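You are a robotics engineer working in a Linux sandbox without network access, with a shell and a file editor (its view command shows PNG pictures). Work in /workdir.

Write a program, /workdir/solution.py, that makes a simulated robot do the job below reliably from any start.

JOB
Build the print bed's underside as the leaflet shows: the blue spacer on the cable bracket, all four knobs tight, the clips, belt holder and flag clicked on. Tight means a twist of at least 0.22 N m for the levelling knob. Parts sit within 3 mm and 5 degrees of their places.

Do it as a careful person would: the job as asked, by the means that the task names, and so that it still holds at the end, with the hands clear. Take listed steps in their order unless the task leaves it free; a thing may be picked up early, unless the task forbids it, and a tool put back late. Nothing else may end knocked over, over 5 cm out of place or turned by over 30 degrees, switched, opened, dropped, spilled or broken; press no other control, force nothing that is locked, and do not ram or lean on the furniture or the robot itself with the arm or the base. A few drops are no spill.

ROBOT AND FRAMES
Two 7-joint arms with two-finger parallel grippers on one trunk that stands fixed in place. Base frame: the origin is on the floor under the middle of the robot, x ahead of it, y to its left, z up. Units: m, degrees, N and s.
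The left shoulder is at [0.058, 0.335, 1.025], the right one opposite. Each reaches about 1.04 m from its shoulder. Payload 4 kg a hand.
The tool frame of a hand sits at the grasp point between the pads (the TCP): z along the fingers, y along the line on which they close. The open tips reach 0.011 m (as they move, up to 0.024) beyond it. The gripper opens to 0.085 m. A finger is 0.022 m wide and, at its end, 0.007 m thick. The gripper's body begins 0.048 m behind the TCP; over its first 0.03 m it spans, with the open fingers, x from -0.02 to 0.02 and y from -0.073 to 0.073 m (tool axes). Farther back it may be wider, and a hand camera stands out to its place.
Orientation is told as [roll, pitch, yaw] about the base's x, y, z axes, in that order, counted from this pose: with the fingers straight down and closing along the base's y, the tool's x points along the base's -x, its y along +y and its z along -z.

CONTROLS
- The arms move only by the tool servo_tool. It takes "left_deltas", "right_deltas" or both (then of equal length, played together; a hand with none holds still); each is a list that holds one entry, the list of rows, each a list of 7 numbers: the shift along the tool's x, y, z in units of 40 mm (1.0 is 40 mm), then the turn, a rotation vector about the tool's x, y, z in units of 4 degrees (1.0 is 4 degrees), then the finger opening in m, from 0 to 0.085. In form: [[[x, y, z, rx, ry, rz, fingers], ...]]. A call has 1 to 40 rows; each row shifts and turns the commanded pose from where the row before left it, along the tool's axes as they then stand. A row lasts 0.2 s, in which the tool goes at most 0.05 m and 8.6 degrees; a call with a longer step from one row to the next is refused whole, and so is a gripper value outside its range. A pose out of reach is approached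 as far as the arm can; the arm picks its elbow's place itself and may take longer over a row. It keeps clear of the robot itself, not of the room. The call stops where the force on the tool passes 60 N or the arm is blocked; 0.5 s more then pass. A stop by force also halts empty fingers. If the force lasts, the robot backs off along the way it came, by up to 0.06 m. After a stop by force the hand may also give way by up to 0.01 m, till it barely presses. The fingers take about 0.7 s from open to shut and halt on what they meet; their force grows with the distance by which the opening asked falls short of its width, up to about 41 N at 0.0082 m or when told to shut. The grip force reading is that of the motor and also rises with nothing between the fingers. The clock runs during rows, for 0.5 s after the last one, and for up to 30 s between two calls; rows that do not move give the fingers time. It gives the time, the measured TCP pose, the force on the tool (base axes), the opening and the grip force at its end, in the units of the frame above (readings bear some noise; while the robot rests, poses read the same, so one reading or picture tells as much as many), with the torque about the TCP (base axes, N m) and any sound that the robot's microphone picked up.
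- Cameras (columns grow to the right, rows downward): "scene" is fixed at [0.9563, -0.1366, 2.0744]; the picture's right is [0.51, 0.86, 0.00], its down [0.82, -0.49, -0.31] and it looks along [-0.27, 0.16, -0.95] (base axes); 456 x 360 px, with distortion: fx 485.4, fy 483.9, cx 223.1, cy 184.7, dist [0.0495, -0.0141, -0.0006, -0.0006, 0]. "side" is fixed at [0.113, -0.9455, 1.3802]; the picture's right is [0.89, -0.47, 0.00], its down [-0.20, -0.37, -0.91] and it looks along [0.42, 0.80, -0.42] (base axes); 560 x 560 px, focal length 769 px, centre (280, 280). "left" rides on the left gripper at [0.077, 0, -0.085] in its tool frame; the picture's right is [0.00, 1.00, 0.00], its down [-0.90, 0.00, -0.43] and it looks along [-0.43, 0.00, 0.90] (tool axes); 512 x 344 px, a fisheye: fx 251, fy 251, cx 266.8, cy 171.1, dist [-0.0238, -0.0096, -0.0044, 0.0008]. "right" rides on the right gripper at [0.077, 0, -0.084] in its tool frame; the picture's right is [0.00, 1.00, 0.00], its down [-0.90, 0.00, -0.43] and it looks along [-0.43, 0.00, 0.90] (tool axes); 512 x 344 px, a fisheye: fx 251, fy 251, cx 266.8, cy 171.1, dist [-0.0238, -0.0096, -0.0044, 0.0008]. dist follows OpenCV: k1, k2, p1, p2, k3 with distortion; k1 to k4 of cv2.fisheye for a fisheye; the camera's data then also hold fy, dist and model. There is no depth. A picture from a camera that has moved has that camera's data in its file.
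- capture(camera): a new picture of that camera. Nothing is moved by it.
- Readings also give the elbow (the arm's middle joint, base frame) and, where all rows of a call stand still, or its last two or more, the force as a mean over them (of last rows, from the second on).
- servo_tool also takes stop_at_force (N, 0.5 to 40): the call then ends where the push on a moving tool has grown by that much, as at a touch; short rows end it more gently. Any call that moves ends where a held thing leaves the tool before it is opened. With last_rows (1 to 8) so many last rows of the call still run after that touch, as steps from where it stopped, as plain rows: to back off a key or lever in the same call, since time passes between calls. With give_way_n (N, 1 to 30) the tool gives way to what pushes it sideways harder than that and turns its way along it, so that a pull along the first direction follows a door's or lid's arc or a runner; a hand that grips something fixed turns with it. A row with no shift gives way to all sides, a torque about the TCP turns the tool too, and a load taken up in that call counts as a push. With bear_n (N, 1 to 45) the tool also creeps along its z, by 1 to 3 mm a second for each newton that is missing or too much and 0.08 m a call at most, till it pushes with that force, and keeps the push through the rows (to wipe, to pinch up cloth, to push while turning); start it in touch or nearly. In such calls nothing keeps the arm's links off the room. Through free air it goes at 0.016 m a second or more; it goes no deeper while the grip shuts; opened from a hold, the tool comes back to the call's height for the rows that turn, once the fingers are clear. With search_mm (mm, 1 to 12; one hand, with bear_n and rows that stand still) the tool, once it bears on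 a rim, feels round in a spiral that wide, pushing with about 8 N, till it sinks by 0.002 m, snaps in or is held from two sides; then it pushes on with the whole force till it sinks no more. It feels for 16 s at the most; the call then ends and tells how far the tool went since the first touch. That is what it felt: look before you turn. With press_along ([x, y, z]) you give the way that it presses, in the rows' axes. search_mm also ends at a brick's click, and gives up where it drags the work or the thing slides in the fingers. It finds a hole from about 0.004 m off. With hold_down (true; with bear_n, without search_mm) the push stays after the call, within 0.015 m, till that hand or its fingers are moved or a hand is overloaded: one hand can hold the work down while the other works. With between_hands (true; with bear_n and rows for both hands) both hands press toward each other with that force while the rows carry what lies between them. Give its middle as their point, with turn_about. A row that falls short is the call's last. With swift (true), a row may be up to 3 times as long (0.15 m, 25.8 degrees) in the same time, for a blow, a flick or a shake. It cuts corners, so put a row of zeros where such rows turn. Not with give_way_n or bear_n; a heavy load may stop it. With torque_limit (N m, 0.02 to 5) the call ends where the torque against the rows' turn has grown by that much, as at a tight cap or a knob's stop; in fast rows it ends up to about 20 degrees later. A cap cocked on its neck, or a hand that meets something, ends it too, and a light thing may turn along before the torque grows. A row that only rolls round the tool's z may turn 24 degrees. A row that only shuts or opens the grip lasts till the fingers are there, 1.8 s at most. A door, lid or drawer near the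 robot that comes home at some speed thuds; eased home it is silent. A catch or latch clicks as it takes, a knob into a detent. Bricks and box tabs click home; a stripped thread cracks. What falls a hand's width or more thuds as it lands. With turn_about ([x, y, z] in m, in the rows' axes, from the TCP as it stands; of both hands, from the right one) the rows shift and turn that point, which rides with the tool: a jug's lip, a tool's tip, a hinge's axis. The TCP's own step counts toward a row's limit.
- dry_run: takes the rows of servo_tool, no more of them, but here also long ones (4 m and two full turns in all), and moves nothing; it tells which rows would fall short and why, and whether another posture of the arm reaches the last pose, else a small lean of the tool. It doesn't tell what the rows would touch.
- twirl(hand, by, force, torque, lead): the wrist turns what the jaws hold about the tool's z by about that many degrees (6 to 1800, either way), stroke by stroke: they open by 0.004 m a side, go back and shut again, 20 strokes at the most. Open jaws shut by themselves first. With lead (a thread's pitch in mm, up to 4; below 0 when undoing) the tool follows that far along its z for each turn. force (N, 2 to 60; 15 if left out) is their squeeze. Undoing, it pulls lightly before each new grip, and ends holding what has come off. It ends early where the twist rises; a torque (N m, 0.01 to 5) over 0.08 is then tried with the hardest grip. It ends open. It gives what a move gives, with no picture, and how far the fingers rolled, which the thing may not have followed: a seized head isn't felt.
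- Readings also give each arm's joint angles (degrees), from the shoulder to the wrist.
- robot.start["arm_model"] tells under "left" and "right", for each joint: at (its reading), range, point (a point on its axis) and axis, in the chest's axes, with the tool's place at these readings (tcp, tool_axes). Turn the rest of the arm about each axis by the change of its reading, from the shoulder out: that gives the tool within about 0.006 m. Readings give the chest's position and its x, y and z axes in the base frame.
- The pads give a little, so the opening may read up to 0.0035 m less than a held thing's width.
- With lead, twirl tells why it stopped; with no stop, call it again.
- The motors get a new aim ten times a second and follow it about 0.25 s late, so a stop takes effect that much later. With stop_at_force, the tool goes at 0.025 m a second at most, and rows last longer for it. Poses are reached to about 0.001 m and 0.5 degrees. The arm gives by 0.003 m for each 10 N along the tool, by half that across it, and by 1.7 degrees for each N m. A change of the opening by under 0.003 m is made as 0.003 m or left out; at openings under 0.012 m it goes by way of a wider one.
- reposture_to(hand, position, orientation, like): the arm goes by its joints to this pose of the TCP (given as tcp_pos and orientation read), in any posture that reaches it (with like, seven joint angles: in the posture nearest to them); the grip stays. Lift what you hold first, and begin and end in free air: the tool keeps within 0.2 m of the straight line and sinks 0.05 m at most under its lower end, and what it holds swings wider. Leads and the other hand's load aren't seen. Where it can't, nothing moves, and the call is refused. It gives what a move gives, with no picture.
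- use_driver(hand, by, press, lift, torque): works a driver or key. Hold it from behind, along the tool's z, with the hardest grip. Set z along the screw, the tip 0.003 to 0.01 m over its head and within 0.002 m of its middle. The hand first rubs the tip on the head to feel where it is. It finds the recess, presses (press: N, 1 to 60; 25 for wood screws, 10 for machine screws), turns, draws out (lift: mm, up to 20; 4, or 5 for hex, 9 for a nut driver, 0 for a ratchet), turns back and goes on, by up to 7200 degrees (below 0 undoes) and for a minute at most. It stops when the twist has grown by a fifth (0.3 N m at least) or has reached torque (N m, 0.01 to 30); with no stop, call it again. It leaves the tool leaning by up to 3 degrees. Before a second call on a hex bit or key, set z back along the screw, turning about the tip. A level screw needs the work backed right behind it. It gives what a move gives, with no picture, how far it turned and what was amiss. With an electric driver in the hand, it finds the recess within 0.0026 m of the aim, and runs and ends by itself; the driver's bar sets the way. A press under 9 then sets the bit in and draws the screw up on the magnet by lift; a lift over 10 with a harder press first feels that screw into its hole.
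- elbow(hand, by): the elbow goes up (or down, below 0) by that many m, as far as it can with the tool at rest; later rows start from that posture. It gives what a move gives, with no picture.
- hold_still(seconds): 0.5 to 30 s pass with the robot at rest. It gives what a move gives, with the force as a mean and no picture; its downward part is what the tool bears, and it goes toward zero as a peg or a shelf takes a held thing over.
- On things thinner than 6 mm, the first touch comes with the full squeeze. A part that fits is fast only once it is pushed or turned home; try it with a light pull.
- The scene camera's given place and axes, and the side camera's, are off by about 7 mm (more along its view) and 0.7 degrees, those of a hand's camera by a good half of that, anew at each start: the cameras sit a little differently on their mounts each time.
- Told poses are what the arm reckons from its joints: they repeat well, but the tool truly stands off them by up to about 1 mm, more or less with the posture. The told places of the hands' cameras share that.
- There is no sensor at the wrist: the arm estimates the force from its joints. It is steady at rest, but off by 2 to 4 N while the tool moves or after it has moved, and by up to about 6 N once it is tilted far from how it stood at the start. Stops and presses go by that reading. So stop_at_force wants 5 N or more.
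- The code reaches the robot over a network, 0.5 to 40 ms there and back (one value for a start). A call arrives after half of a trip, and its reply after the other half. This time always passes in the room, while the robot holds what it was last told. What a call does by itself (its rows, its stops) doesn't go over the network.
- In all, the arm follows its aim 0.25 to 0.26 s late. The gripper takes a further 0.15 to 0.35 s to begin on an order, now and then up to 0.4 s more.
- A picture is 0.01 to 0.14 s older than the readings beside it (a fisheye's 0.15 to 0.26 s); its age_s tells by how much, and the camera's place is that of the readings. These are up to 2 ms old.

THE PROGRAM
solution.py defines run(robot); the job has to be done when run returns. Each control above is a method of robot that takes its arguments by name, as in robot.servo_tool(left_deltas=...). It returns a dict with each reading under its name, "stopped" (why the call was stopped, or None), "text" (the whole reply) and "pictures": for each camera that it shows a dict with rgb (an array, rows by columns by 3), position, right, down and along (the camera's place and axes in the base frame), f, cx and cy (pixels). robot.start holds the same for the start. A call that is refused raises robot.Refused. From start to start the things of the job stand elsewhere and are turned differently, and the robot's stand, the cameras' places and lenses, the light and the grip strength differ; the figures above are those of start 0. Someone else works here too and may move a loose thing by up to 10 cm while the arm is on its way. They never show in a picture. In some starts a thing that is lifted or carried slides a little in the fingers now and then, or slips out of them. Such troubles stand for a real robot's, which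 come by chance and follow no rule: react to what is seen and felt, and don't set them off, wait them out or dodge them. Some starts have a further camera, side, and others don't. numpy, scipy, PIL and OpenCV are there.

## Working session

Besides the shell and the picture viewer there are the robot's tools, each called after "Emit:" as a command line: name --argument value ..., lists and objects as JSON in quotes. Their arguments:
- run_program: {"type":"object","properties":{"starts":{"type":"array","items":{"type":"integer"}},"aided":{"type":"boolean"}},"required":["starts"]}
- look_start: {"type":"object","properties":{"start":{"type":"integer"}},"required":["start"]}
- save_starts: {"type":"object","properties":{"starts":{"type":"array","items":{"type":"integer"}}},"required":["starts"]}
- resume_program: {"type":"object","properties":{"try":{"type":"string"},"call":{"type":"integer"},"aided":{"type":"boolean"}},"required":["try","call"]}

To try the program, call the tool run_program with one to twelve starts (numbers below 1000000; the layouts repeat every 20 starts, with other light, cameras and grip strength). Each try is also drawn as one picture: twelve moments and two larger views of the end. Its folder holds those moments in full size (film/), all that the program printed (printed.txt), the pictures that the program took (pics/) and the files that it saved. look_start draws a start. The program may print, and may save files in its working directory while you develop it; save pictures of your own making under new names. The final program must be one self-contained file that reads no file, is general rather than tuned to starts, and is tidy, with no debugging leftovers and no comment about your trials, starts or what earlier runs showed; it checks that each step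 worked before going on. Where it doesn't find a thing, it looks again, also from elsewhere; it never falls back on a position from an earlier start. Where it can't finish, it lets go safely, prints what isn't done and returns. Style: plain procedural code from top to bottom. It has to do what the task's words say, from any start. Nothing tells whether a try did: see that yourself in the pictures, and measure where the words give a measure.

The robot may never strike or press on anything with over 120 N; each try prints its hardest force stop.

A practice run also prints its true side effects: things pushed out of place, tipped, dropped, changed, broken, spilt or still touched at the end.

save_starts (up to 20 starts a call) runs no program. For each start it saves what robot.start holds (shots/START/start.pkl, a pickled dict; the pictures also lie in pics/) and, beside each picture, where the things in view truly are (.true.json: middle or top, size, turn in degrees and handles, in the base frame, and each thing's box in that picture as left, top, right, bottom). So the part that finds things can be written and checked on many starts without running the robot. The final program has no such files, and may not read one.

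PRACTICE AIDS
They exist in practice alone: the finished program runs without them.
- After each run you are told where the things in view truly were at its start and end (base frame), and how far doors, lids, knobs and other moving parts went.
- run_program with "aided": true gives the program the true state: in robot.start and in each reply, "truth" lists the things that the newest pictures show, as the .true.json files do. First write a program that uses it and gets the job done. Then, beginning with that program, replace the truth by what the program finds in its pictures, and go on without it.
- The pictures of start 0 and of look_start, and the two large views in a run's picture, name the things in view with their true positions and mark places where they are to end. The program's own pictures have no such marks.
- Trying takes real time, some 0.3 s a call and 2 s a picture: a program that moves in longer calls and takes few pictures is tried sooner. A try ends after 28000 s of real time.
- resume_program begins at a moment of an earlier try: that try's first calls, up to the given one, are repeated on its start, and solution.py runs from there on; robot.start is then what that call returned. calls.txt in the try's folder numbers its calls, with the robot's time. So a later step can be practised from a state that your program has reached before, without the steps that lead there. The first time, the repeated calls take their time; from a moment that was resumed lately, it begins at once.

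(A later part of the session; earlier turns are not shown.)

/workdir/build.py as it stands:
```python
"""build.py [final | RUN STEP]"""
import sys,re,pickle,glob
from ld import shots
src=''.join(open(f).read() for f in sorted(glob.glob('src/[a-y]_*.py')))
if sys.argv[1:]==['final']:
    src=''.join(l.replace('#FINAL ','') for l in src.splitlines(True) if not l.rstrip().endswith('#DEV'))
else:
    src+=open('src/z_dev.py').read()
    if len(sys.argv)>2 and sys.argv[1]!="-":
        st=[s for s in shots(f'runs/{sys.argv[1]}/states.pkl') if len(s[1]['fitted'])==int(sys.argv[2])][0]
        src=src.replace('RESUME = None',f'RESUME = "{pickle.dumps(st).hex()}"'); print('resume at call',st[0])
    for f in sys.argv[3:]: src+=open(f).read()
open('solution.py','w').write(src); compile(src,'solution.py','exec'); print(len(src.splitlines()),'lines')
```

```bash
cd /workdir && python build.py final && python lint.py | grep -v "unused local"; cp solution.py tmp/final_048.py; rm -rf tmp/src_048; cp -r src tmp/src_048; grep -n "DEV\|log(" solution.py | head
```

```text
1907 lines
unused globals ['SCREW_TOP', 'make_model', 'run']
long lines []
476:    ratio = np.log((cv2.GaussianBlur(shot["rgb"], (0, 0), 0.7) + 6.0) / (cv2.medianBlur(shot["rgb"], 75) + 6.0))
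684:    layers = np.float32(np.dstack([np.log(shot["tone"].mean(2)), coloured | ~shot["clear"]]))
```

Emit:
run_program --starts '[176,164,165,166,167,168,169,170,171,172,173,174]'

```text
start 176: the program ran to its end; ended at 1174 s after 567 calls; force stops 0; side effects: none; picture: runs/048_start176/film.png
truly, at the start (base frame, m): cable bracket middle [0.827, 0.209, 0.758], turned -180.0 degrees; short bed spacer middle [0.777, 0.225, 0.756], turned -90.0 degrees; long bed spacer middle [0.73, 0.225, 0.758], turned -90.0 degrees; long bed spacer middle [0.683, 0.225, 0.758], turned -90.0 degrees; long bed spacer middle [0.636, 0.225, 0.758], turned -90.0 degrees; bed carriage middle [0.715, 0.363, 0.767], turned -90.0 degrees; linear bearing middle [0.769, -0.213, 0.76], turned -90.0 degrees; linear bearing middle [0.769, -0.273, 0.76], turned -90.0 degrees; linear bearing middle [0.701, -0.273, 0.76], turned -90.0 degrees; levelling knob middle [0.771, -0.073, 0.757], turned -90.0 degrees; levelling knob middle [0.771, -0.143, 0.757], turned -90.0 degrees; levelling knob middle [0.701, -0.073, 0.757], turned -90.0 degrees; levelling knob middle [0.701, -0.143, 0.757], turned -90.0 degrees; bearing clip middle [0.637, -0.202, 0.762], turned -90.0 degrees; bearing clip middle [0.637, -0.272, 0.762], turned -90.0 degrees; bearing clip middle [0.701, -0.212, 0.762], turned -90.0 degrees
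truly, at the end (base frame, m): cable bracket middle [0.783, 0.148, 0.758], turned -92.0 degrees; short bed spacer middle [0.767, 0.149, 0.764], turned -90.0 degrees; long bed spacer middle [0.617, 0.15, 0.762], turned -91.0 degrees; long bed spacer middle [0.764, -0.002, 0.762], turned -105.0 degrees; long bed spacer middle [0.615, 0.0, 0.762], turned -118.0 degrees; bed carriage middle [0.691, 0.074, 0.777], turned -91.0 degrees; linear bearing middle [0.666, 0.112, 0.786], turned -91.0 degrees; linear bearing middle [0.69, 0.037, 0.786], turned -91.0 degrees; linear bearing middle [0.717, 0.111, 0.786], turned -91.0 degrees; levelling knob middle [0.765, -0.002, 0.783], turned -80.0 degrees; levelling knob middle [0.615, 0.0, 0.783], turned -15.0 degrees; levelling knob middle [0.767, 0.148, 0.783], turned -83.0 degrees; levelling knob middle [0.617, 0.15, 0.783], turned -99.0 degrees; bearing clip middle [0.665, 0.112, 0.788], turned -91.0 degrees; bearing clip middle [0.69, 0.037, 0.788], turned -91.0 degrees; bearing clip middle [0.717, 0.111, 0.788], turned -91.0 degrees
cable bracket: the fingers didn't get hold of it; trying again
All parts are fitted.

start 164: the program ran to its end; ended at 1256 s after 592 calls; force stops 0; side effects: none; picture: runs/048_start164/film.png
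truly, at the start (base frame, m): cable bracket middle [0.827, 0.209, 0.758], turned -180.0 degrees; short bed spacer middle [0.777, 0.225, 0.756], turned -90.0 degrees; long bed spacer middle [0.73, 0.225, 0.758], turned -90.0 degrees; long bed spacer middle [0.683, 0.225, 0.758], turned -90.0 degrees; long bed spacer middle [0.636, 0.225, 0.758], turned -90.0 degrees; bed carriage middle [0.715, 0.363, 0.767], turned -90.0 degrees; linear bearing middle [0.769, -0.213, 0.76], turned -90.0 degrees; linear bearing middle [0.769, -0.273, 0.76], turned -90.0 degrees; linear bearing middle [0.701, -0.273, 0.76], turned -90.0 degrees; levelling knob middle [0.771, -0.073, 0.757], turned -90.0 degrees; levelling knob middle [0.771, -0.143, 0.757], turned -90.0 degrees; levelling knob middle [0.701, -0.073, 0.757], turned -90.0 degrees; levelling knob middle [0.701, -0.143, 0.757], turned -90.0 degrees; bearing clip middle [0.637, -0.202, 0.762], turned -90.0 degrees; bearing clip middle [0.637, -0.272, 0.762], turned -90.0 degrees; bearing clip middle [0.701, -0.212, 0.762], turned -90.0 degrees
truly, at the end (base frame, m): cable bracket middle [0.784, 0.146, 0.758], turned -91.0 degrees; short bed spacer middle [0.767, 0.147, 0.764], turned -89.0 degrees; long bed spacer middle [0.765, -0.004, 0.762], turned -119.0 degrees; long bed spacer middle [0.617, 0.148, 0.762], turned -91.0 degrees; long bed spacer middle [0.615, -0.002, 0.762], turned -107.0 degrees; bed carriage middle [0.691, 0.073, 0.777], turned -91.0 degrees; linear bearing middle [0.666, 0.111, 0.786], turned -91.0 degrees; linear bearing middle [0.69, 0.036, 0.786], turned -91.0 degrees; linear bearing middle [0.718, 0.109, 0.786], turned -91.0 degrees; levelling knob middle [0.615, -0.001, 0.783], turned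 14.0 degrees; levelling knob middle [0.617, 0.149, 0.783], turned -113.0 degrees; levelling knob middle [0.767, 0.147, 0.783], turned -95.0 degrees; levelling knob middle [0.765, -0.003, 0.783], turned -72.0 degrees; bearing clip middle [0.666, 0.11, 0.788], turned -91.0 degrees; bearing clip middle [0.69, 0.036, 0.788], turned -91.0 degrees; bearing clip middle [0.718, 0.109, 0.788], turned -91.0 degrees
All parts are fitted.

start 165: the program ran to its end; ended at 1278 s after 622 calls; force stops 0; side effects: none; picture: runs/048_start165/film.png
truly, at the start (base frame, m): cable bracket middle [0.827, 0.209, 0.758], turned -180.0 degrees; short bed spacer middle [0.777, 0.225, 0.756], turned -90.0 degrees; long bed spacer middle [0.73, 0.225, 0.758], turned -90.0 degrees; long bed spacer middle [0.683, 0.225, 0.758], turned -90.0 degrees; long bed spacer middle [0.636, 0.225, 0.758], turned -90.0 degrees; bed carriage middle [0.715, 0.363, 0.767], turned -90.0 degrees; linear bearing middle [0.769, -0.213, 0.76], turned -90.0 degrees; linear bearing middle [0.769, -0.273, 0.76], turned -90.0 degrees; linear bearing middle [0.701, -0.273, 0.76], turned -90.0 degrees; levelling knob middle [0.771, -0.073, 0.757], turned -90.0 degrees; levelling knob middle [0.771, -0.143, 0.757], turned -90.0 degrees; levelling knob middle [0.701, -0.073, 0.757], turned -90.0 degrees; levelling knob middle [0.701, -0.143, 0.757], turned -90.0 degrees; bearing clip middle [0.637, -0.202, 0.762], turned -90.0 degrees; bearing clip middle [0.637, -0.272, 0.762], turned -90.0 degrees; bearing clip middle [0.701, -0.212, 0.762], turned -90.0 degrees
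truly, at the end (base frame, m): cable bracket middle [0.781, 0.15, 0.758], turned -90.0 degrees; short bed spacer middle [0.765, 0.149, 0.764], turned -89.0 degrees; long bed spacer middle [0.764, -0.001, 0.762], turned -97.0 degrees; long bed spacer middle [0.614, 0.001, 0.762], turned -46.0 degrees; long bed spacer middle [0.616, 0.151, 0.762], turned -90.0 degrees; bed carriage middle [0.689, 0.075, 0.777], turned -91.0 degrees; linear bearing middle [0.689, 0.039, 0.786], turned -91.0 degrees; linear bearing middle [0.663, 0.113, 0.786], turned -91.0 degrees; linear bearing middle [0.716, 0.111, 0.786], turned -91.0 degrees; levelling knob middle [0.615, 0.151, 0.783], turned -124.0 degrees; levelling knob middle [0.614, 0.001, 0.783], turned 9.0 degrees; levelling knob middle [0.765, 0.149, 0.783], turned -55.0 degrees; levelling knob middle [0.764, -0.001, 0.783], turned -124.0 degrees; bearing clip middle [0.664, 0.112, 0.788], turned -91.0 degrees; bearing clip middle [0.689, 0.038, 0.788], turned -91.0 degrees; bearing clip middle [0.716, 0.112, 0.788], turned -91.0 degrees
All parts are fitted.

start 166: the program ran to its end; ended at 1169 s after 549 calls; force stops 0; side effects: none; picture: runs/048_start166/film.png
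truly, at the start (base frame, m): cable bracket middle [0.827, 0.209, 0.758], turned -180.0 degrees; short bed spacer middle [0.777, 0.225, 0.756], turned -90.0 degrees; long bed spacer middle [0.73, 0.225, 0.758], turned -90.0 degrees; long bed spacer middle [0.683, 0.225, 0.758], turned -90.0 degrees; long bed spacer middle [0.636, 0.225, 0.758], turned -90.0 degrees; bed carriage middle [0.715, 0.363, 0.767], turned -90.0 degrees; linear bearing middle [0.769, -0.213, 0.76], turned -90.0 degrees; linear bearing middle [0.769, -0.273, 0.76], turned -90.0 degrees; linear bearing middle [0.701, -0.273, 0.76], turned -90.0 degrees; levelling knob middle [0.771, -0.073, 0.757], turned -90.0 degrees; levelling knob middle [0.771, -0.143, 0.757], turned -90.0 degrees; levelling knob middle [0.701, -0.073, 0.757], turned -90.0 degrees; levelling knob middle [0.701, -0.143, 0.757], turned -90.0 degrees; bearing clip middle [0.637, -0.202, 0.762], turned -90.0 degrees; bearing clip middle [0.637, -0.272, 0.762], turned -90.0 degrees; bearing clip middle [0.701, -0.212, 0.762], turned -90.0 degrees
truly, at the end (base frame, m): cable bracket middle [0.782, 0.149, 0.758], turned -91.0 degrees; short bed spacer middle [0.767, 0.149, 0.764], turned -17.0 degrees; long bed spacer middle [0.614, 0.001, 0.762], turned -110.0 degrees; long bed spacer middle [0.617, 0.152, 0.762], turned -94.0 degrees; long bed spacer middle [0.765, -0.001, 0.762], turned -105.0 degrees; bed carriage middle [0.691, 0.076, 0.777], turned -91.0 degrees; linear bearing middle [0.691, 0.039, 0.786], turned -91.0 degrees; linear bearing middle [0.666, 0.113, 0.786], turned -91.0 degrees; linear bearing middle [0.717, 0.112, 0.786], turned 90.0 degrees; levelling knob middle [0.764, -0.001, 0.783], turned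 -102.0 degrees; levelling knob middle [0.614, 0.001, 0.783], turned -3.0 degrees; levelling knob middle [0.767, 0.149, 0.783], turned -75.0 degrees; levelling knob middle [0.617, 0.151, 0.783], turned -36.0 degrees; bearing clip middle [0.666, 0.113, 0.788], turned -91.0 degrees; bearing clip middle [0.69, 0.039, 0.788], turned -91.0 degrees; bearing clip middle [0.718, 0.112, 0.788], turned -91.0 degrees
All parts are fitted.

start 167: the program ran to its end; ended at 1332 s after 608 calls; force stops 0; side effects: none; picture: runs/048_start167/film.png
truly, at the start (base frame, m): cable bracket middle [0.827, 0.209, 0.758], turned -180.0 degrees; short bed spacer middle [0.777, 0.225, 0.756], turned -90.0 degrees; long bed spacer middle [0.73, 0.225, 0.758], turned -90.0 degrees; long bed spacer middle [0.683, 0.225, 0.758], turned -90.0 degrees; long bed spacer middle [0.636, 0.225, 0.758], turned -90.0 degrees; bed carriage middle [0.715, 0.363, 0.767], turned -90.0 degrees; linear bearing middle [0.769, -0.213, 0.76], turned -90.0 degrees; linear bearing middle [0.769, -0.273, 0.76], turned -90.0 degrees; linear bearing middle [0.701, -0.273, 0.76], turned -90.0 degrees; levelling knob middle [0.771, -0.073, 0.757], turned -90.0 degrees; levelling knob middle [0.771, -0.143, 0.757], turned -90.0 degrees; levelling knob middle [0.701, -0.073, 0.757], turned -90.0 degrees; levelling knob middle [0.701, -0.143, 0.757], turned -90.0 degrees; bearing clip middle [0.637, -0.202, 0.762], turned -90.0 degrees; bearing clip middle [0.637, -0.272, 0.762], turned -90.0 degrees; bearing clip middle [0.701, -0.212, 0.762], turned -90.0 degrees
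truly, at the end (base frame, m): cable bracket middle [0.783, 0.148, 0.758], turned -90.0 degrees; short bed spacer middle [0.767, 0.148, 0.764], turned -86.0 degrees; long bed spacer middle [0.765, -0.002, 0.762], turned -108.0 degrees; long bed spacer middle [0.615, 0.0, 0.762], turned -135.0 degrees; long bed spacer middle [0.617, 0.151, 0.762], turned 47.0 degrees; bed carriage middle [0.692, 0.074, 0.777], turned -91.0 degrees; linear bearing middle [0.691, 0.037, 0.786], turned -90.0 degrees; linear bearing middle [0.666, 0.112, 0.786], turned -91.0 degrees; linear bearing middle [0.718, 0.111, 0.786], turned -91.0 degrees; levelling knob middle [0.615, 0.001, 0.783], turned -15.0 degrees; levelling knob middle [0.617, 0.151, 0.783], turned -141.0 degrees; levelling knob middle [0.767, 0.148, 0.783], turned -85.0 degrees; levelling knob middle [0.765, -0.002, 0.783], turned -128.0 degrees; bearing clip middle [0.666, 0.112, 0.788], turned -91.0 degrees; bearing clip middle [0.691, 0.037, 0.788], turned -91.0 degrees; bearing clip middle [0.718, 0.111, 0.788], turned -91.0 degrees
red spacer: the fingers didn't get hold of it; trying again
All parts are fitted.

start 168: the program ran to its end; ended at 1252 s after 600 calls; force stops 0; side effects: none; picture: runs/048_start168/film.png
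truly, at the start (base frame, m): cable bracket middle [0.827, 0.209, 0.758], turned -180.0 degrees; short bed spacer middle [0.777, 0.225, 0.756], turned -90.0 degrees; long bed spacer middle [0.73, 0.225, 0.758], turned -90.0 degrees; long bed spacer middle [0.683, 0.225, 0.758], turned -90.0 degrees; long bed spacer middle [0.636, 0.225, 0.758], turned -90.0 degrees; bed carriage middle [0.715, 0.363, 0.767], turned -90.0 degrees; linear bearing middle [0.769, -0.213, 0.76], turned -90.0 degrees; linear bearing middle [0.769, -0.273, 0.76], turned -90.0 degrees; linear bearing middle [0.701, -0.273, 0.76], turned -90.0 degrees; levelling knob middle [0.771, -0.073, 0.757], turned -90.0 degrees; levelling knob middle [0.771, -0.143, 0.757], turned -90.0 degrees; levelling knob middle [0.701, -0.073, 0.757], turned -90.0 degrees; levelling knob middle [0.701, -0.143, 0.757], turned -90.0 degrees; bearing clip middle [0.637, -0.202, 0.762], turned -90.0 degrees; bearing clip middle [0.637, -0.272, 0.762], turned -90.0 degrees; bearing clip middle [0.701, -0.212, 0.762], turned -90.0 degrees
truly, at the end (base frame, m): cable bracket middle [0.783, 0.148, 0.758], turned -92.0 degrees; short bed spacer middle [0.767, 0.149, 0.764], turned -93.0 degrees; long bed spacer middle [0.765, -0.002, 0.762], turned -120.0 degrees; long bed spacer middle [0.615, 0.001, 0.762], turned -103.0 degrees; long bed spacer middle [0.617, 0.151, 0.762], turned -86.0 degrees; bed carriage middle [0.691, 0.074, 0.777], turned -91.0 degrees; linear bearing middle [0.666, 0.112, 0.786], turned -91.0 degrees; linear bearing middle [0.691, 0.038, 0.786], turned -91.0 degrees; linear bearing middle [0.718, 0.112, 0.786], turned -91.0 degrees; levelling knob middle [0.765, -0.001, 0.783], turned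 -101.0 degrees; levelling knob middle [0.615, 0.0, 0.783], turned 31.0 degrees; levelling knob middle [0.767, 0.148, 0.783], turned 113.0 degrees; levelling knob middle [0.617, 0.15, 0.783], turned -129.0 degrees; bearing clip middle [0.666, 0.112, 0.788], turned -91.0 degrees; bearing clip middle [0.691, 0.037, 0.788], turned -91.0 degrees; bearing clip middle [0.718, 0.111, 0.788], turned -91.0 degrees
knob: the bed isn't where it was; trying again
All parts are fitted.

start 169: the program ran to its end; ended at 1239 s after 587 calls; force stops 0; side effects: none; picture: runs/048_start169/film.png
truly, at the start (base frame, m): cable bracket middle [0.827, 0.209, 0.758], turned -180.0 degrees; short bed spacer middle [0.777, 0.225, 0.756], turned -90.0 degrees; long bed spacer middle [0.73, 0.225, 0.758], turned -90.0 degrees; long bed spacer middle [0.683, 0.225, 0.758], turned -90.0 degrees; long bed spacer middle [0.636, 0.225, 0.758], turned -90.0 degrees; bed carriage middle [0.715, 0.363, 0.767], turned -90.0 degrees; linear bearing middle [0.769, -0.213, 0.76], turned -90.0 degrees; linear bearing middle [0.769, -0.273, 0.76], turned -90.0 degrees; linear bearing middle [0.701, -0.273, 0.76], turned -90.0 degrees; levelling knob middle [0.771, -0.073, 0.757], turned -90.0 degrees; levelling knob middle [0.771, -0.143, 0.757], turned -90.0 degrees; levelling knob middle [0.701, -0.073, 0.757], turned -90.0 degrees; levelling knob middle [0.701, -0.143, 0.757], turned -90.0 degrees; bearing clip middle [0.637, -0.202, 0.762], turned -90.0 degrees; bearing clip middle [0.637, -0.272, 0.762], turned -90.0 degrees; bearing clip middle [0.701, -0.212, 0.762], turned -90.0 degrees
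truly, at the end (base frame, m): cable bracket middle [0.782, 0.149, 0.758], turned -91.0 degrees; short bed spacer middle [0.766, 0.15, 0.764], turned 174.0 degrees; long bed spacer middle [0.614, 0.002, 0.762], turned -107.0 degrees; long bed spacer middle [0.616, 0.152, 0.762], turned -94.0 degrees; long bed spacer middle [0.764, -0.001, 0.762], turned -105.0 degrees; bed carriage middle [0.69, 0.076, 0.777], turned -91.0 degrees; linear bearing middle [0.665, 0.113, 0.786], turned -91.0 degrees; linear bearing middle [0.69, 0.04, 0.786], turned -91.0 degrees; linear bearing middle [0.717, 0.113, 0.786], turned 89.0 degrees; levelling knob middle [0.614, 0.002, 0.783], turned 30.0 degrees; levelling knob middle [0.616, 0.152, 0.783], turned -113.0 degrees; levelling knob middle [0.766, 0.15, 0.783], turned -79.0 degrees; levelling knob middle [0.764, 0.0, 0.783], turned -102.0 degrees; bearing clip middle [0.665, 0.113, 0.788], turned -90.0 degrees; bearing clip middle [0.69, 0.039, 0.788], turned -91.0 degrees; bearing clip middle [0.717, 0.112, 0.788], turned -91.0 degrees
blue spacer: the fingers didn't get hold of it; trying again
All parts are fitted.

start 170: the program ran to its end; ended at 1211 s after 579 calls; force stops 0; side effects: none; picture: runs/048_start170/film.png
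truly, at the start (base frame, m): cable bracket middle [0.827, 0.209, 0.758], turned -180.0 degrees; short bed spacer middle [0.777, 0.225, 0.756], turned -90.0 degrees; long bed spacer middle [0.73, 0.225, 0.758], turned -90.0 degrees; long bed spacer middle [0.683, 0.225, 0.758], turned -90.0 degrees; long bed spacer middle [0.636, 0.225, 0.758], turned -90.0 degrees; bed carriage middle [0.715, 0.363, 0.767], turned -90.0 degrees; linear bearing middle [0.769, -0.213, 0.76], turned -90.0 degrees; linear bearing middle [0.769, -0.273, 0.76], turned -90.0 degrees; linear bearing middle [0.701, -0.273, 0.76], turned -90.0 degrees; levelling knob middle [0.771, -0.073, 0.757], turned -90.0 degrees; levelling knob middle [0.771, -0.143, 0.757], turned -90.0 degrees; levelling knob middle [0.701, -0.073, 0.757], turned -90.0 degrees; levelling knob middle [0.701, -0.143, 0.757], turned -90.0 degrees; bearing clip middle [0.637, -0.202, 0.762], turned -90.0 degrees; bearing clip middle [0.637, -0.272, 0.762], turned -90.0 degrees; bearing clip middle [0.701, -0.212, 0.762], turned -90.0 degrees
truly, at the end (base frame, m): cable bracket middle [0.784, 0.148, 0.758], turned -91.0 degrees; short bed spacer middle [0.768, 0.148, 0.764], turned -92.0 degrees; long bed spacer middle [0.766, -0.002, 0.762], turned -106.0 degrees; long bed spacer middle [0.617, 0.0, 0.762], turned -105.0 degrees; long bed spacer middle [0.619, 0.151, 0.762], turned -90.0 degrees; bed carriage middle [0.693, 0.075, 0.777], turned -91.0 degrees; linear bearing middle [0.692, 0.037, 0.786], turned -91.0 degrees; linear bearing middle [0.668, 0.113, 0.786], turned -91.0 degrees; linear bearing middle [0.719, 0.111, 0.786], turned -92.0 degrees; levelling knob middle [0.766, -0.002, 0.783], turned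 -105.0 degrees; levelling knob middle [0.616, 0.001, 0.783], turned 8.0 degrees; levelling knob middle [0.769, 0.148, 0.783], turned -97.0 degrees; levelling knob middle [0.619, 0.151, 0.783], turned -101.0 degrees; bearing clip middle [0.668, 0.112, 0.788], turned -91.0 degrees; bearing clip middle [0.692, 0.038, 0.788], turned -91.0 degrees; bearing clip middle [0.72, 0.111, 0.788], turned -91.0 degrees
bearing: it slipped out of the fingers; trying again
All parts are fitted.

start 171: the program ran to its end; ended at 1479 s after 749 calls; force stops 0; side effects: none; picture: runs/048_start171/film.png
truly, at the start (base frame, m): cable bracket middle [0.827, 0.209, 0.758], turned -180.0 degrees; short bed spacer middle [0.777, 0.225, 0.756], turned -90.0 degrees; long bed spacer middle [0.73, 0.225, 0.758], turned -90.0 degrees; long bed spacer middle [0.683, 0.225, 0.758], turned -90.0 degrees; long bed spacer middle [0.636, 0.225, 0.758], turned -90.0 degrees; bed carriage middle [0.715, 0.363, 0.767], turned -90.0 degrees; linear bearing middle [0.769, -0.213, 0.76], turned -90.0 degrees; linear bearing middle [0.769, -0.273, 0.76], turned -90.0 degrees; linear bearing middle [0.701, -0.273, 0.76], turned -90.0 degrees; levelling knob middle [0.771, -0.073, 0.757], turned -90.0 degrees; levelling knob middle [0.771, -0.143, 0.757], turned -90.0 degrees; levelling knob middle [0.701, -0.073, 0.757], turned -90.0 degrees; levelling knob middle [0.701, -0.143, 0.757], turned -90.0 degrees; bearing clip middle [0.637, -0.202, 0.762], turned -90.0 degrees; bearing clip middle [0.637, -0.272, 0.762], turned -90.0 degrees; bearing clip middle [0.701, -0.212, 0.762], turned -90.0 degrees
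truly, at the end (base frame, m): cable bracket middle [0.782, 0.148, 0.758], turned -91.0 degrees; short bed spacer middle [0.766, 0.149, 0.764], turned -92.0 degrees; long bed spacer middle [0.764, -0.001, 0.762], turned -107.0 degrees; long bed spacer middle [0.614, 0.0, 0.762], turned -116.0 degrees; bed carriage middle [0.69, 0.074, 0.777], turned -91.0 degrees; linear bearing middle [0.664, 0.112, 0.786], turned -91.0 degrees; linear bearing middle [0.689, 0.037, 0.786], turned -91.0 degrees; linear bearing middle [0.717, 0.111, 0.786], turned 90.0 degrees; levelling knob middle [0.764, -0.001, 0.783], turned -75.0 degrees; levelling knob middle [0.614, 0.001, 0.783], turned -9.0 degrees; levelling knob middle [0.766, 0.149, 0.783], turned -88.0 degrees; levelling knob middle [0.616, 0.151, 0.783], turned -97.0 degrees; bearing clip middle [0.716, 0.111, 0.788], turned -91.0 degrees; bearing clip middle [0.664, 0.111, 0.788], turned -91.0 degrees; bearing clip middle [0.626, -0.043, 0.764], turned -74.0 degrees; belt holder middle [0.636, -0.073, 0.759], turned 2.0 degrees
cable bracket: it slipped out of the fingers; trying again
knob: it slipped out of the fingers; trying again
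clip: it slipped out of the fingers; trying again
Stopped: no clip can be found and taken
Not fitted: clip, belt holder, flag

start 172: the program ran to its end; ended at 1091 s after 585 calls; force stops 0; side effects: none; picture: runs/048_start172/film.png
truly, at the start (base frame, m): cable bracket middle [0.827, 0.209, 0.758], turned -180.0 degrees; short bed spacer middle [0.777, 0.225, 0.756], turned -90.0 degrees; long bed spacer middle [0.73, 0.225, 0.758], turned -90.0 degrees; long bed spacer middle [0.683, 0.225, 0.758], turned -90.0 degrees; long bed spacer middle [0.636, 0.225, 0.758], turned -90.0 degrees; bed carriage middle [0.715, 0.363, 0.767], turned -90.0 degrees; linear bearing middle [0.769, -0.213, 0.76], turned -90.0 degrees; linear bearing middle [0.769, -0.273, 0.76], turned -90.0 degrees; linear bearing middle [0.701, -0.273, 0.76], turned -90.0 degrees; levelling knob middle [0.771, -0.073, 0.757], turned -90.0 degrees; levelling knob middle [0.771, -0.143, 0.757], turned -90.0 degrees; levelling knob middle [0.701, -0.073, 0.757], turned -90.0 degrees; levelling knob middle [0.701, -0.143, 0.757], turned -90.0 degrees; bearing clip middle [0.637, -0.202, 0.762], turned -90.0 degrees; bearing clip middle [0.637, -0.272, 0.762], turned -90.0 degrees; bearing clip middle [0.701, -0.212, 0.762], turned -90.0 degrees
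truly, at the end (base frame, m): cable bracket middle [0.78, 0.148, 0.758], turned -91.0 degrees; short bed spacer middle [0.764, 0.147, 0.764], turned 7.0 degrees; long bed spacer middle [0.764, -0.002, 0.762], turned -103.0 degrees; long bed spacer middle [0.615, 0.147, 0.762], turned -95.0 degrees; long bed spacer middle [0.615, -0.003, 0.762], turned -111.0 degrees; bed carriage middle [0.718, 0.358, 0.767], turned -90.0 degrees; linear bearing middle [0.769, -0.214, 0.76], turned -90.0 degrees; linear bearing middle [0.769, -0.274, 0.76], turned -90.0 degrees; linear bearing middle [0.701, -0.274, 0.76], turned -90.0 degrees; levelling knob middle [0.771, -0.075, 0.757], turned -90.0 degrees; levelling knob middle [0.771, -0.145, 0.757], turned -90.0 degrees; levelling knob middle [0.701, -0.075, 0.757], turned -90.0 degrees; levelling knob middle [0.701, -0.145, 0.757], turned -90.0 degrees; bearing clip middle [0.637, -0.203, 0.762], turned -90.0 degrees; bearing clip middle [0.637, -0.273, 0.762], turned -90.0 degrees; bearing clip middle [0.701, -0.214, 0.762], turned -90.0 degrees
blue spacer: it slipped out of the fingers; trying again
blue spacer: the fingers didn't get hold of it; trying again
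blue spacer: the fingers didn't get hold of it; trying again
blue spacer: the fingers didn't get hold of it; trying again
blue spacer: the fingers didn't get hold of it; trying again
carriage: the fingers didn't get hold of it; trying again
carriage: the fingers didn't get hold of it; trying again
carriage: the fingers didn't get hold of it; trying again
carriage: the fingers didn't get hold of it; trying again
carriage: the fingers didn't get hold of it; trying again
carriage: the fingers didn't get hold of it; trying again
carriage: the fingers didn't get hold of it; trying again
carriage: the fingers didn't get hold of it; trying again
Stopped: the carriage couldn't be fitted
Not fitted: carriage, knob, knob, knob, knob, bearing, bearing, bearing, clip, clip, clip, belt holder, flag

start 173: the program ran to its end; ended at 1353 s after 652 calls; force stops 0; side effects: none; picture: runs/048_start173/film.png
truly, at the start (base frame, m): cable bracket middle [0.827, 0.209, 0.758], turned -180.0 degrees; short bed spacer middle [0.777, 0.225, 0.756], turned -90.0 degrees; long bed spacer middle [0.73, 0.225, 0.758], turned -90.0 degrees; long bed spacer middle [0.683, 0.225, 0.758], turned -90.0 degrees; long bed spacer middle [0.636, 0.225, 0.758], turned -90.0 degrees; bed carriage middle [0.715, 0.363, 0.767], turned -90.0 degrees; linear bearing middle [0.769, -0.213, 0.76], turned -90.0 degrees; linear bearing middle [0.769, -0.273, 0.76], turned -90.0 degrees; linear bearing middle [0.701, -0.273, 0.76], turned -90.0 degrees; levelling knob middle [0.771, -0.073, 0.757], turned -90.0 degrees; levelling knob middle [0.771, -0.143, 0.757], turned -90.0 degrees; levelling knob middle [0.701, -0.073, 0.757], turned -90.0 degrees; levelling knob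 middle [0.701, -0.143, 0.757], turned -90.0 degrees; bearing clip middle [0.637, -0.202, 0.762], turned -90.0 degrees; bearing clip middle [0.637, -0.272, 0.762], turned -90.0 degrees; bearing clip middle [0.701, -0.212, 0.762], turned -90.0 degrees
truly, at the end (base frame, m): cable bracket middle [0.786, 0.147, 0.758], turned -93.0 degrees; short bed spacer middle [0.769, 0.148, 0.764], turned -94.0 degrees; long bed spacer middle [0.766, -0.003, 0.762], turned -107.0 degrees; long bed spacer middle [0.619, 0.15, 0.762], turned -90.0 degrees; long bed spacer middle [0.616, 0.0, 0.762], turned -100.0 degrees; bed carriage middle [0.693, 0.074, 0.777], turned -91.0 degrees; linear bearing middle [0.667, 0.111, 0.786], turned -91.0 degrees; linear bearing middle [0.693, 0.037, 0.786], turned -91.0 degrees; linear bearing middle [0.72, 0.111, 0.786], turned -91.0 degrees; levelling knob middle [0.619, 0.15, 0.783], turned -131.0 degrees; levelling knob middle [0.617, 0.0, 0.783], turned 44.0 degrees; levelling knob middle [0.769, 0.147, 0.783], turned -108.0 degrees; levelling knob middle [0.767, -0.003, 0.783], turned -135.0 degrees; bearing clip middle [0.72, 0.11, 0.788], turned -92.0 degrees; bearing clip middle [0.693, 0.037, 0.788], turned -91.0 degrees; bearing clip middle [0.668, 0.111, 0.788], turned -91.0 degrees
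bearing: it slipped out of the fingers; trying again
All parts are fitted.

start 174: the program ran to its end; ended at 1295 s after 608 calls; force stops 0; side effects: none; picture: runs/048_start174/film.png
truly, at the start (base frame, m): cable bracket middle [0.827, 0.209, 0.758], turned -180.0 degrees; short bed spacer middle [0.777, 0.225, 0.756], turned -90.0 degrees; long bed spacer middle [0.73, 0.225, 0.758], turned -90.0 degrees; long bed spacer middle [0.683, 0.225, 0.758], turned -90.0 degrees; long bed spacer middle [0.636, 0.225, 0.758], turned -90.0 degrees; bed carriage middle [0.715, 0.363, 0.767], turned -90.0 degrees; linear bearing middle [0.769, -0.213, 0.76], turned -90.0 degrees; linear bearing middle [0.769, -0.273, 0.76], turned -90.0 degrees; linear bearing middle [0.701, -0.273, 0.76], turned -90.0 degrees; levelling knob middle [0.771, -0.073, 0.757], turned -90.0 degrees; levelling knob middle [0.771, -0.143, 0.757], turned -90.0 degrees; levelling knob middle [0.701, -0.073, 0.757], turned -90.0 degrees; levelling knob middle [0.701, -0.143, 0.757], turned -90.0 degrees; bearing clip middle [0.637, -0.202, 0.762], turned -90.0 degrees; bearing clip middle [0.637, -0.272, 0.762], turned -90.0 degrees; bearing clip middle [0.701, -0.212, 0.762], turned -90.0 degrees
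truly, at the end (base frame, m): cable bracket middle [0.782, 0.149, 0.758], turned -92.0 degrees; short bed spacer middle [0.765, 0.15, 0.764], turned -87.0 degrees; long bed spacer middle [0.613, 0.001, 0.762], turned -114.0 degrees; long bed spacer middle [0.763, 0.0, 0.762], turned -119.0 degrees; long bed spacer middle [0.616, 0.152, 0.762], turned -92.0 degrees; bed carriage middle [0.689, 0.076, 0.777], turned -91.0 degrees; linear bearing middle [0.689, 0.04, 0.786], turned -91.0 degrees; linear bearing middle [0.664, 0.114, 0.786], turned -91.0 degrees; linear bearing middle [0.716, 0.113, 0.786], turned -91.0 degrees; levelling knob middle [0.763, 0.0, 0.783], turned -68.0 degrees; levelling knob middle [0.616, 0.152, 0.783], turned -143.0 degrees; levelling knob middle [0.766, 0.15, 0.783], turned -88.0 degrees; levelling knob middle [0.613, 0.002, 0.783], turned 3.0 degrees; bearing clip middle [0.664, 0.114, 0.788], turned -91.0 degrees; bearing clip middle [0.689, 0.039, 0.788], turned -92.0 degrees; bearing clip middle [0.716, 0.113, 0.788], turned -91.0 degrees
cable bracket: it slipped out of the fingers; trying again
carriage: it slipped out of the fingers; trying again
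All parts are fitted.
```

```bash
cd /workdir; ls runs/048_start172 runs/048_start172/pics | head -80; head -c 1500 runs/048_start172/calls.txt
```

```text
runs/048_start172:
calls.txt
film
film.png
pics
printed.txt
solution.py

runs/048_start172/pics:
000_left.json
000_left.png
000_right.json
000_right.png
000_scene.json
000_scene.png
000_side.json
000_side.png
003_left.json
003_left.png
004_right.json
004_right.png
010_right.json
010_right.png
013_right.json
013_right.png
017_right.json
017_right.png
022_left.json
022_left.png
025_left.json
025_left.png
029_left.json
029_left.png
038_left.json
038_left.png
041_left.json
041_left.png
044_left.json
044_left.png
047_left.json
047_left.png
053_left.json
053_left.png
062_left.json
062_left.png
066_left.json
066_left.png
068_left.json
068_left.png
075_left.json
075_left.png
086_left.json
086_left.png
089_left.json
089_left.png
093_left.json
093_left.png
095_left.json
095_left.png
104_left.json
104_left.png
107_left.json
107_left.png
111_left.json
111_left.png
113_left.json
113_left.png
123_left.json
123_left.png
126_left.json
126_left.png
130_left.json
130_left.png
132_left.json
132_left.png
141_left.json
141_left.png
145_left.json
145_left.png
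148_left.json
1 1.9 s servo_tool
2 3.9 s servo_tool
3 3.9 s capture
4 4.3 s capture
5 6.3 s servo_tool
6 10.8 s servo_tool
7 11.8 s servo_tool
8 11.8 s capture
9 14.8 s servo_tool
10 15.7 s servo_tool
11 15.7 s capture
12 18.8 s servo_tool
13 19.7 s servo_tool
14 19.7 s capture
15 23.5 s servo_tool
16 27.4 s servo_tool
17 28.3 s servo_tool
18 28.3 s capture
19 31.4 s servo_tool
20 32.3 s servo_tool
21 32.3 s capture
22 35.3 s servo_tool
23 36.3 s servo_tool
24 36.3 s capture
25 38.8 s servo_tool
26 40.6 s servo_tool
27 42.3 s servo_tool
28 43.4 s servo_tool
29 46.7 s servo_tool
30 47.6 s servo_tool
31 47.7 s capture
32 53.7 s servo_tool
33 53.8 s capture
34 57.1 s servo_tool
35 58.7 s servo_tool
36 58.7 s capture
37 65.1 s servo_tool
38 65.1 s capture
39 66.6 s servo_tool
40 68.6 s servo_tool
41 70.1 s servo_tool
42 74.8 s servo_tool
43 74.8 s capture
44 76.0 s servo_tool
45 76.8 s servo_tool
46 78.1 s servo_tool
47 79.8 s servo_tool
48 98.5 s servo_tool
49 99.9 s servo_tool
50 102.0 s servo_tool
51 102.0 s capture
52 107.3 s servo_tool
53 109.0 s servo_tool
54 109.0 s capture
55 112.4 s servo_tool
56 112.5 s capture
57 114.1 s servo_tool
58 116.0 s servo_tool
59 117.5 s servo_tool
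60 122.3 s servo_tool
61 122.3 s capture
62 123.3 s servo_tool
63 124.1 s servo_tool
64 125.3 s servo_tool
65 126.7 s servo_tool
66 127.6 s servo_tool
67 129.1 s servo_tool
68 134.6 s servo_tool
69 136.3 s servo_tool
70 136.3 s capture
71 139.6 s servo_tool
72 140.5 s servo_tool
73 140.6 s capture
74 143.9 s ser
```

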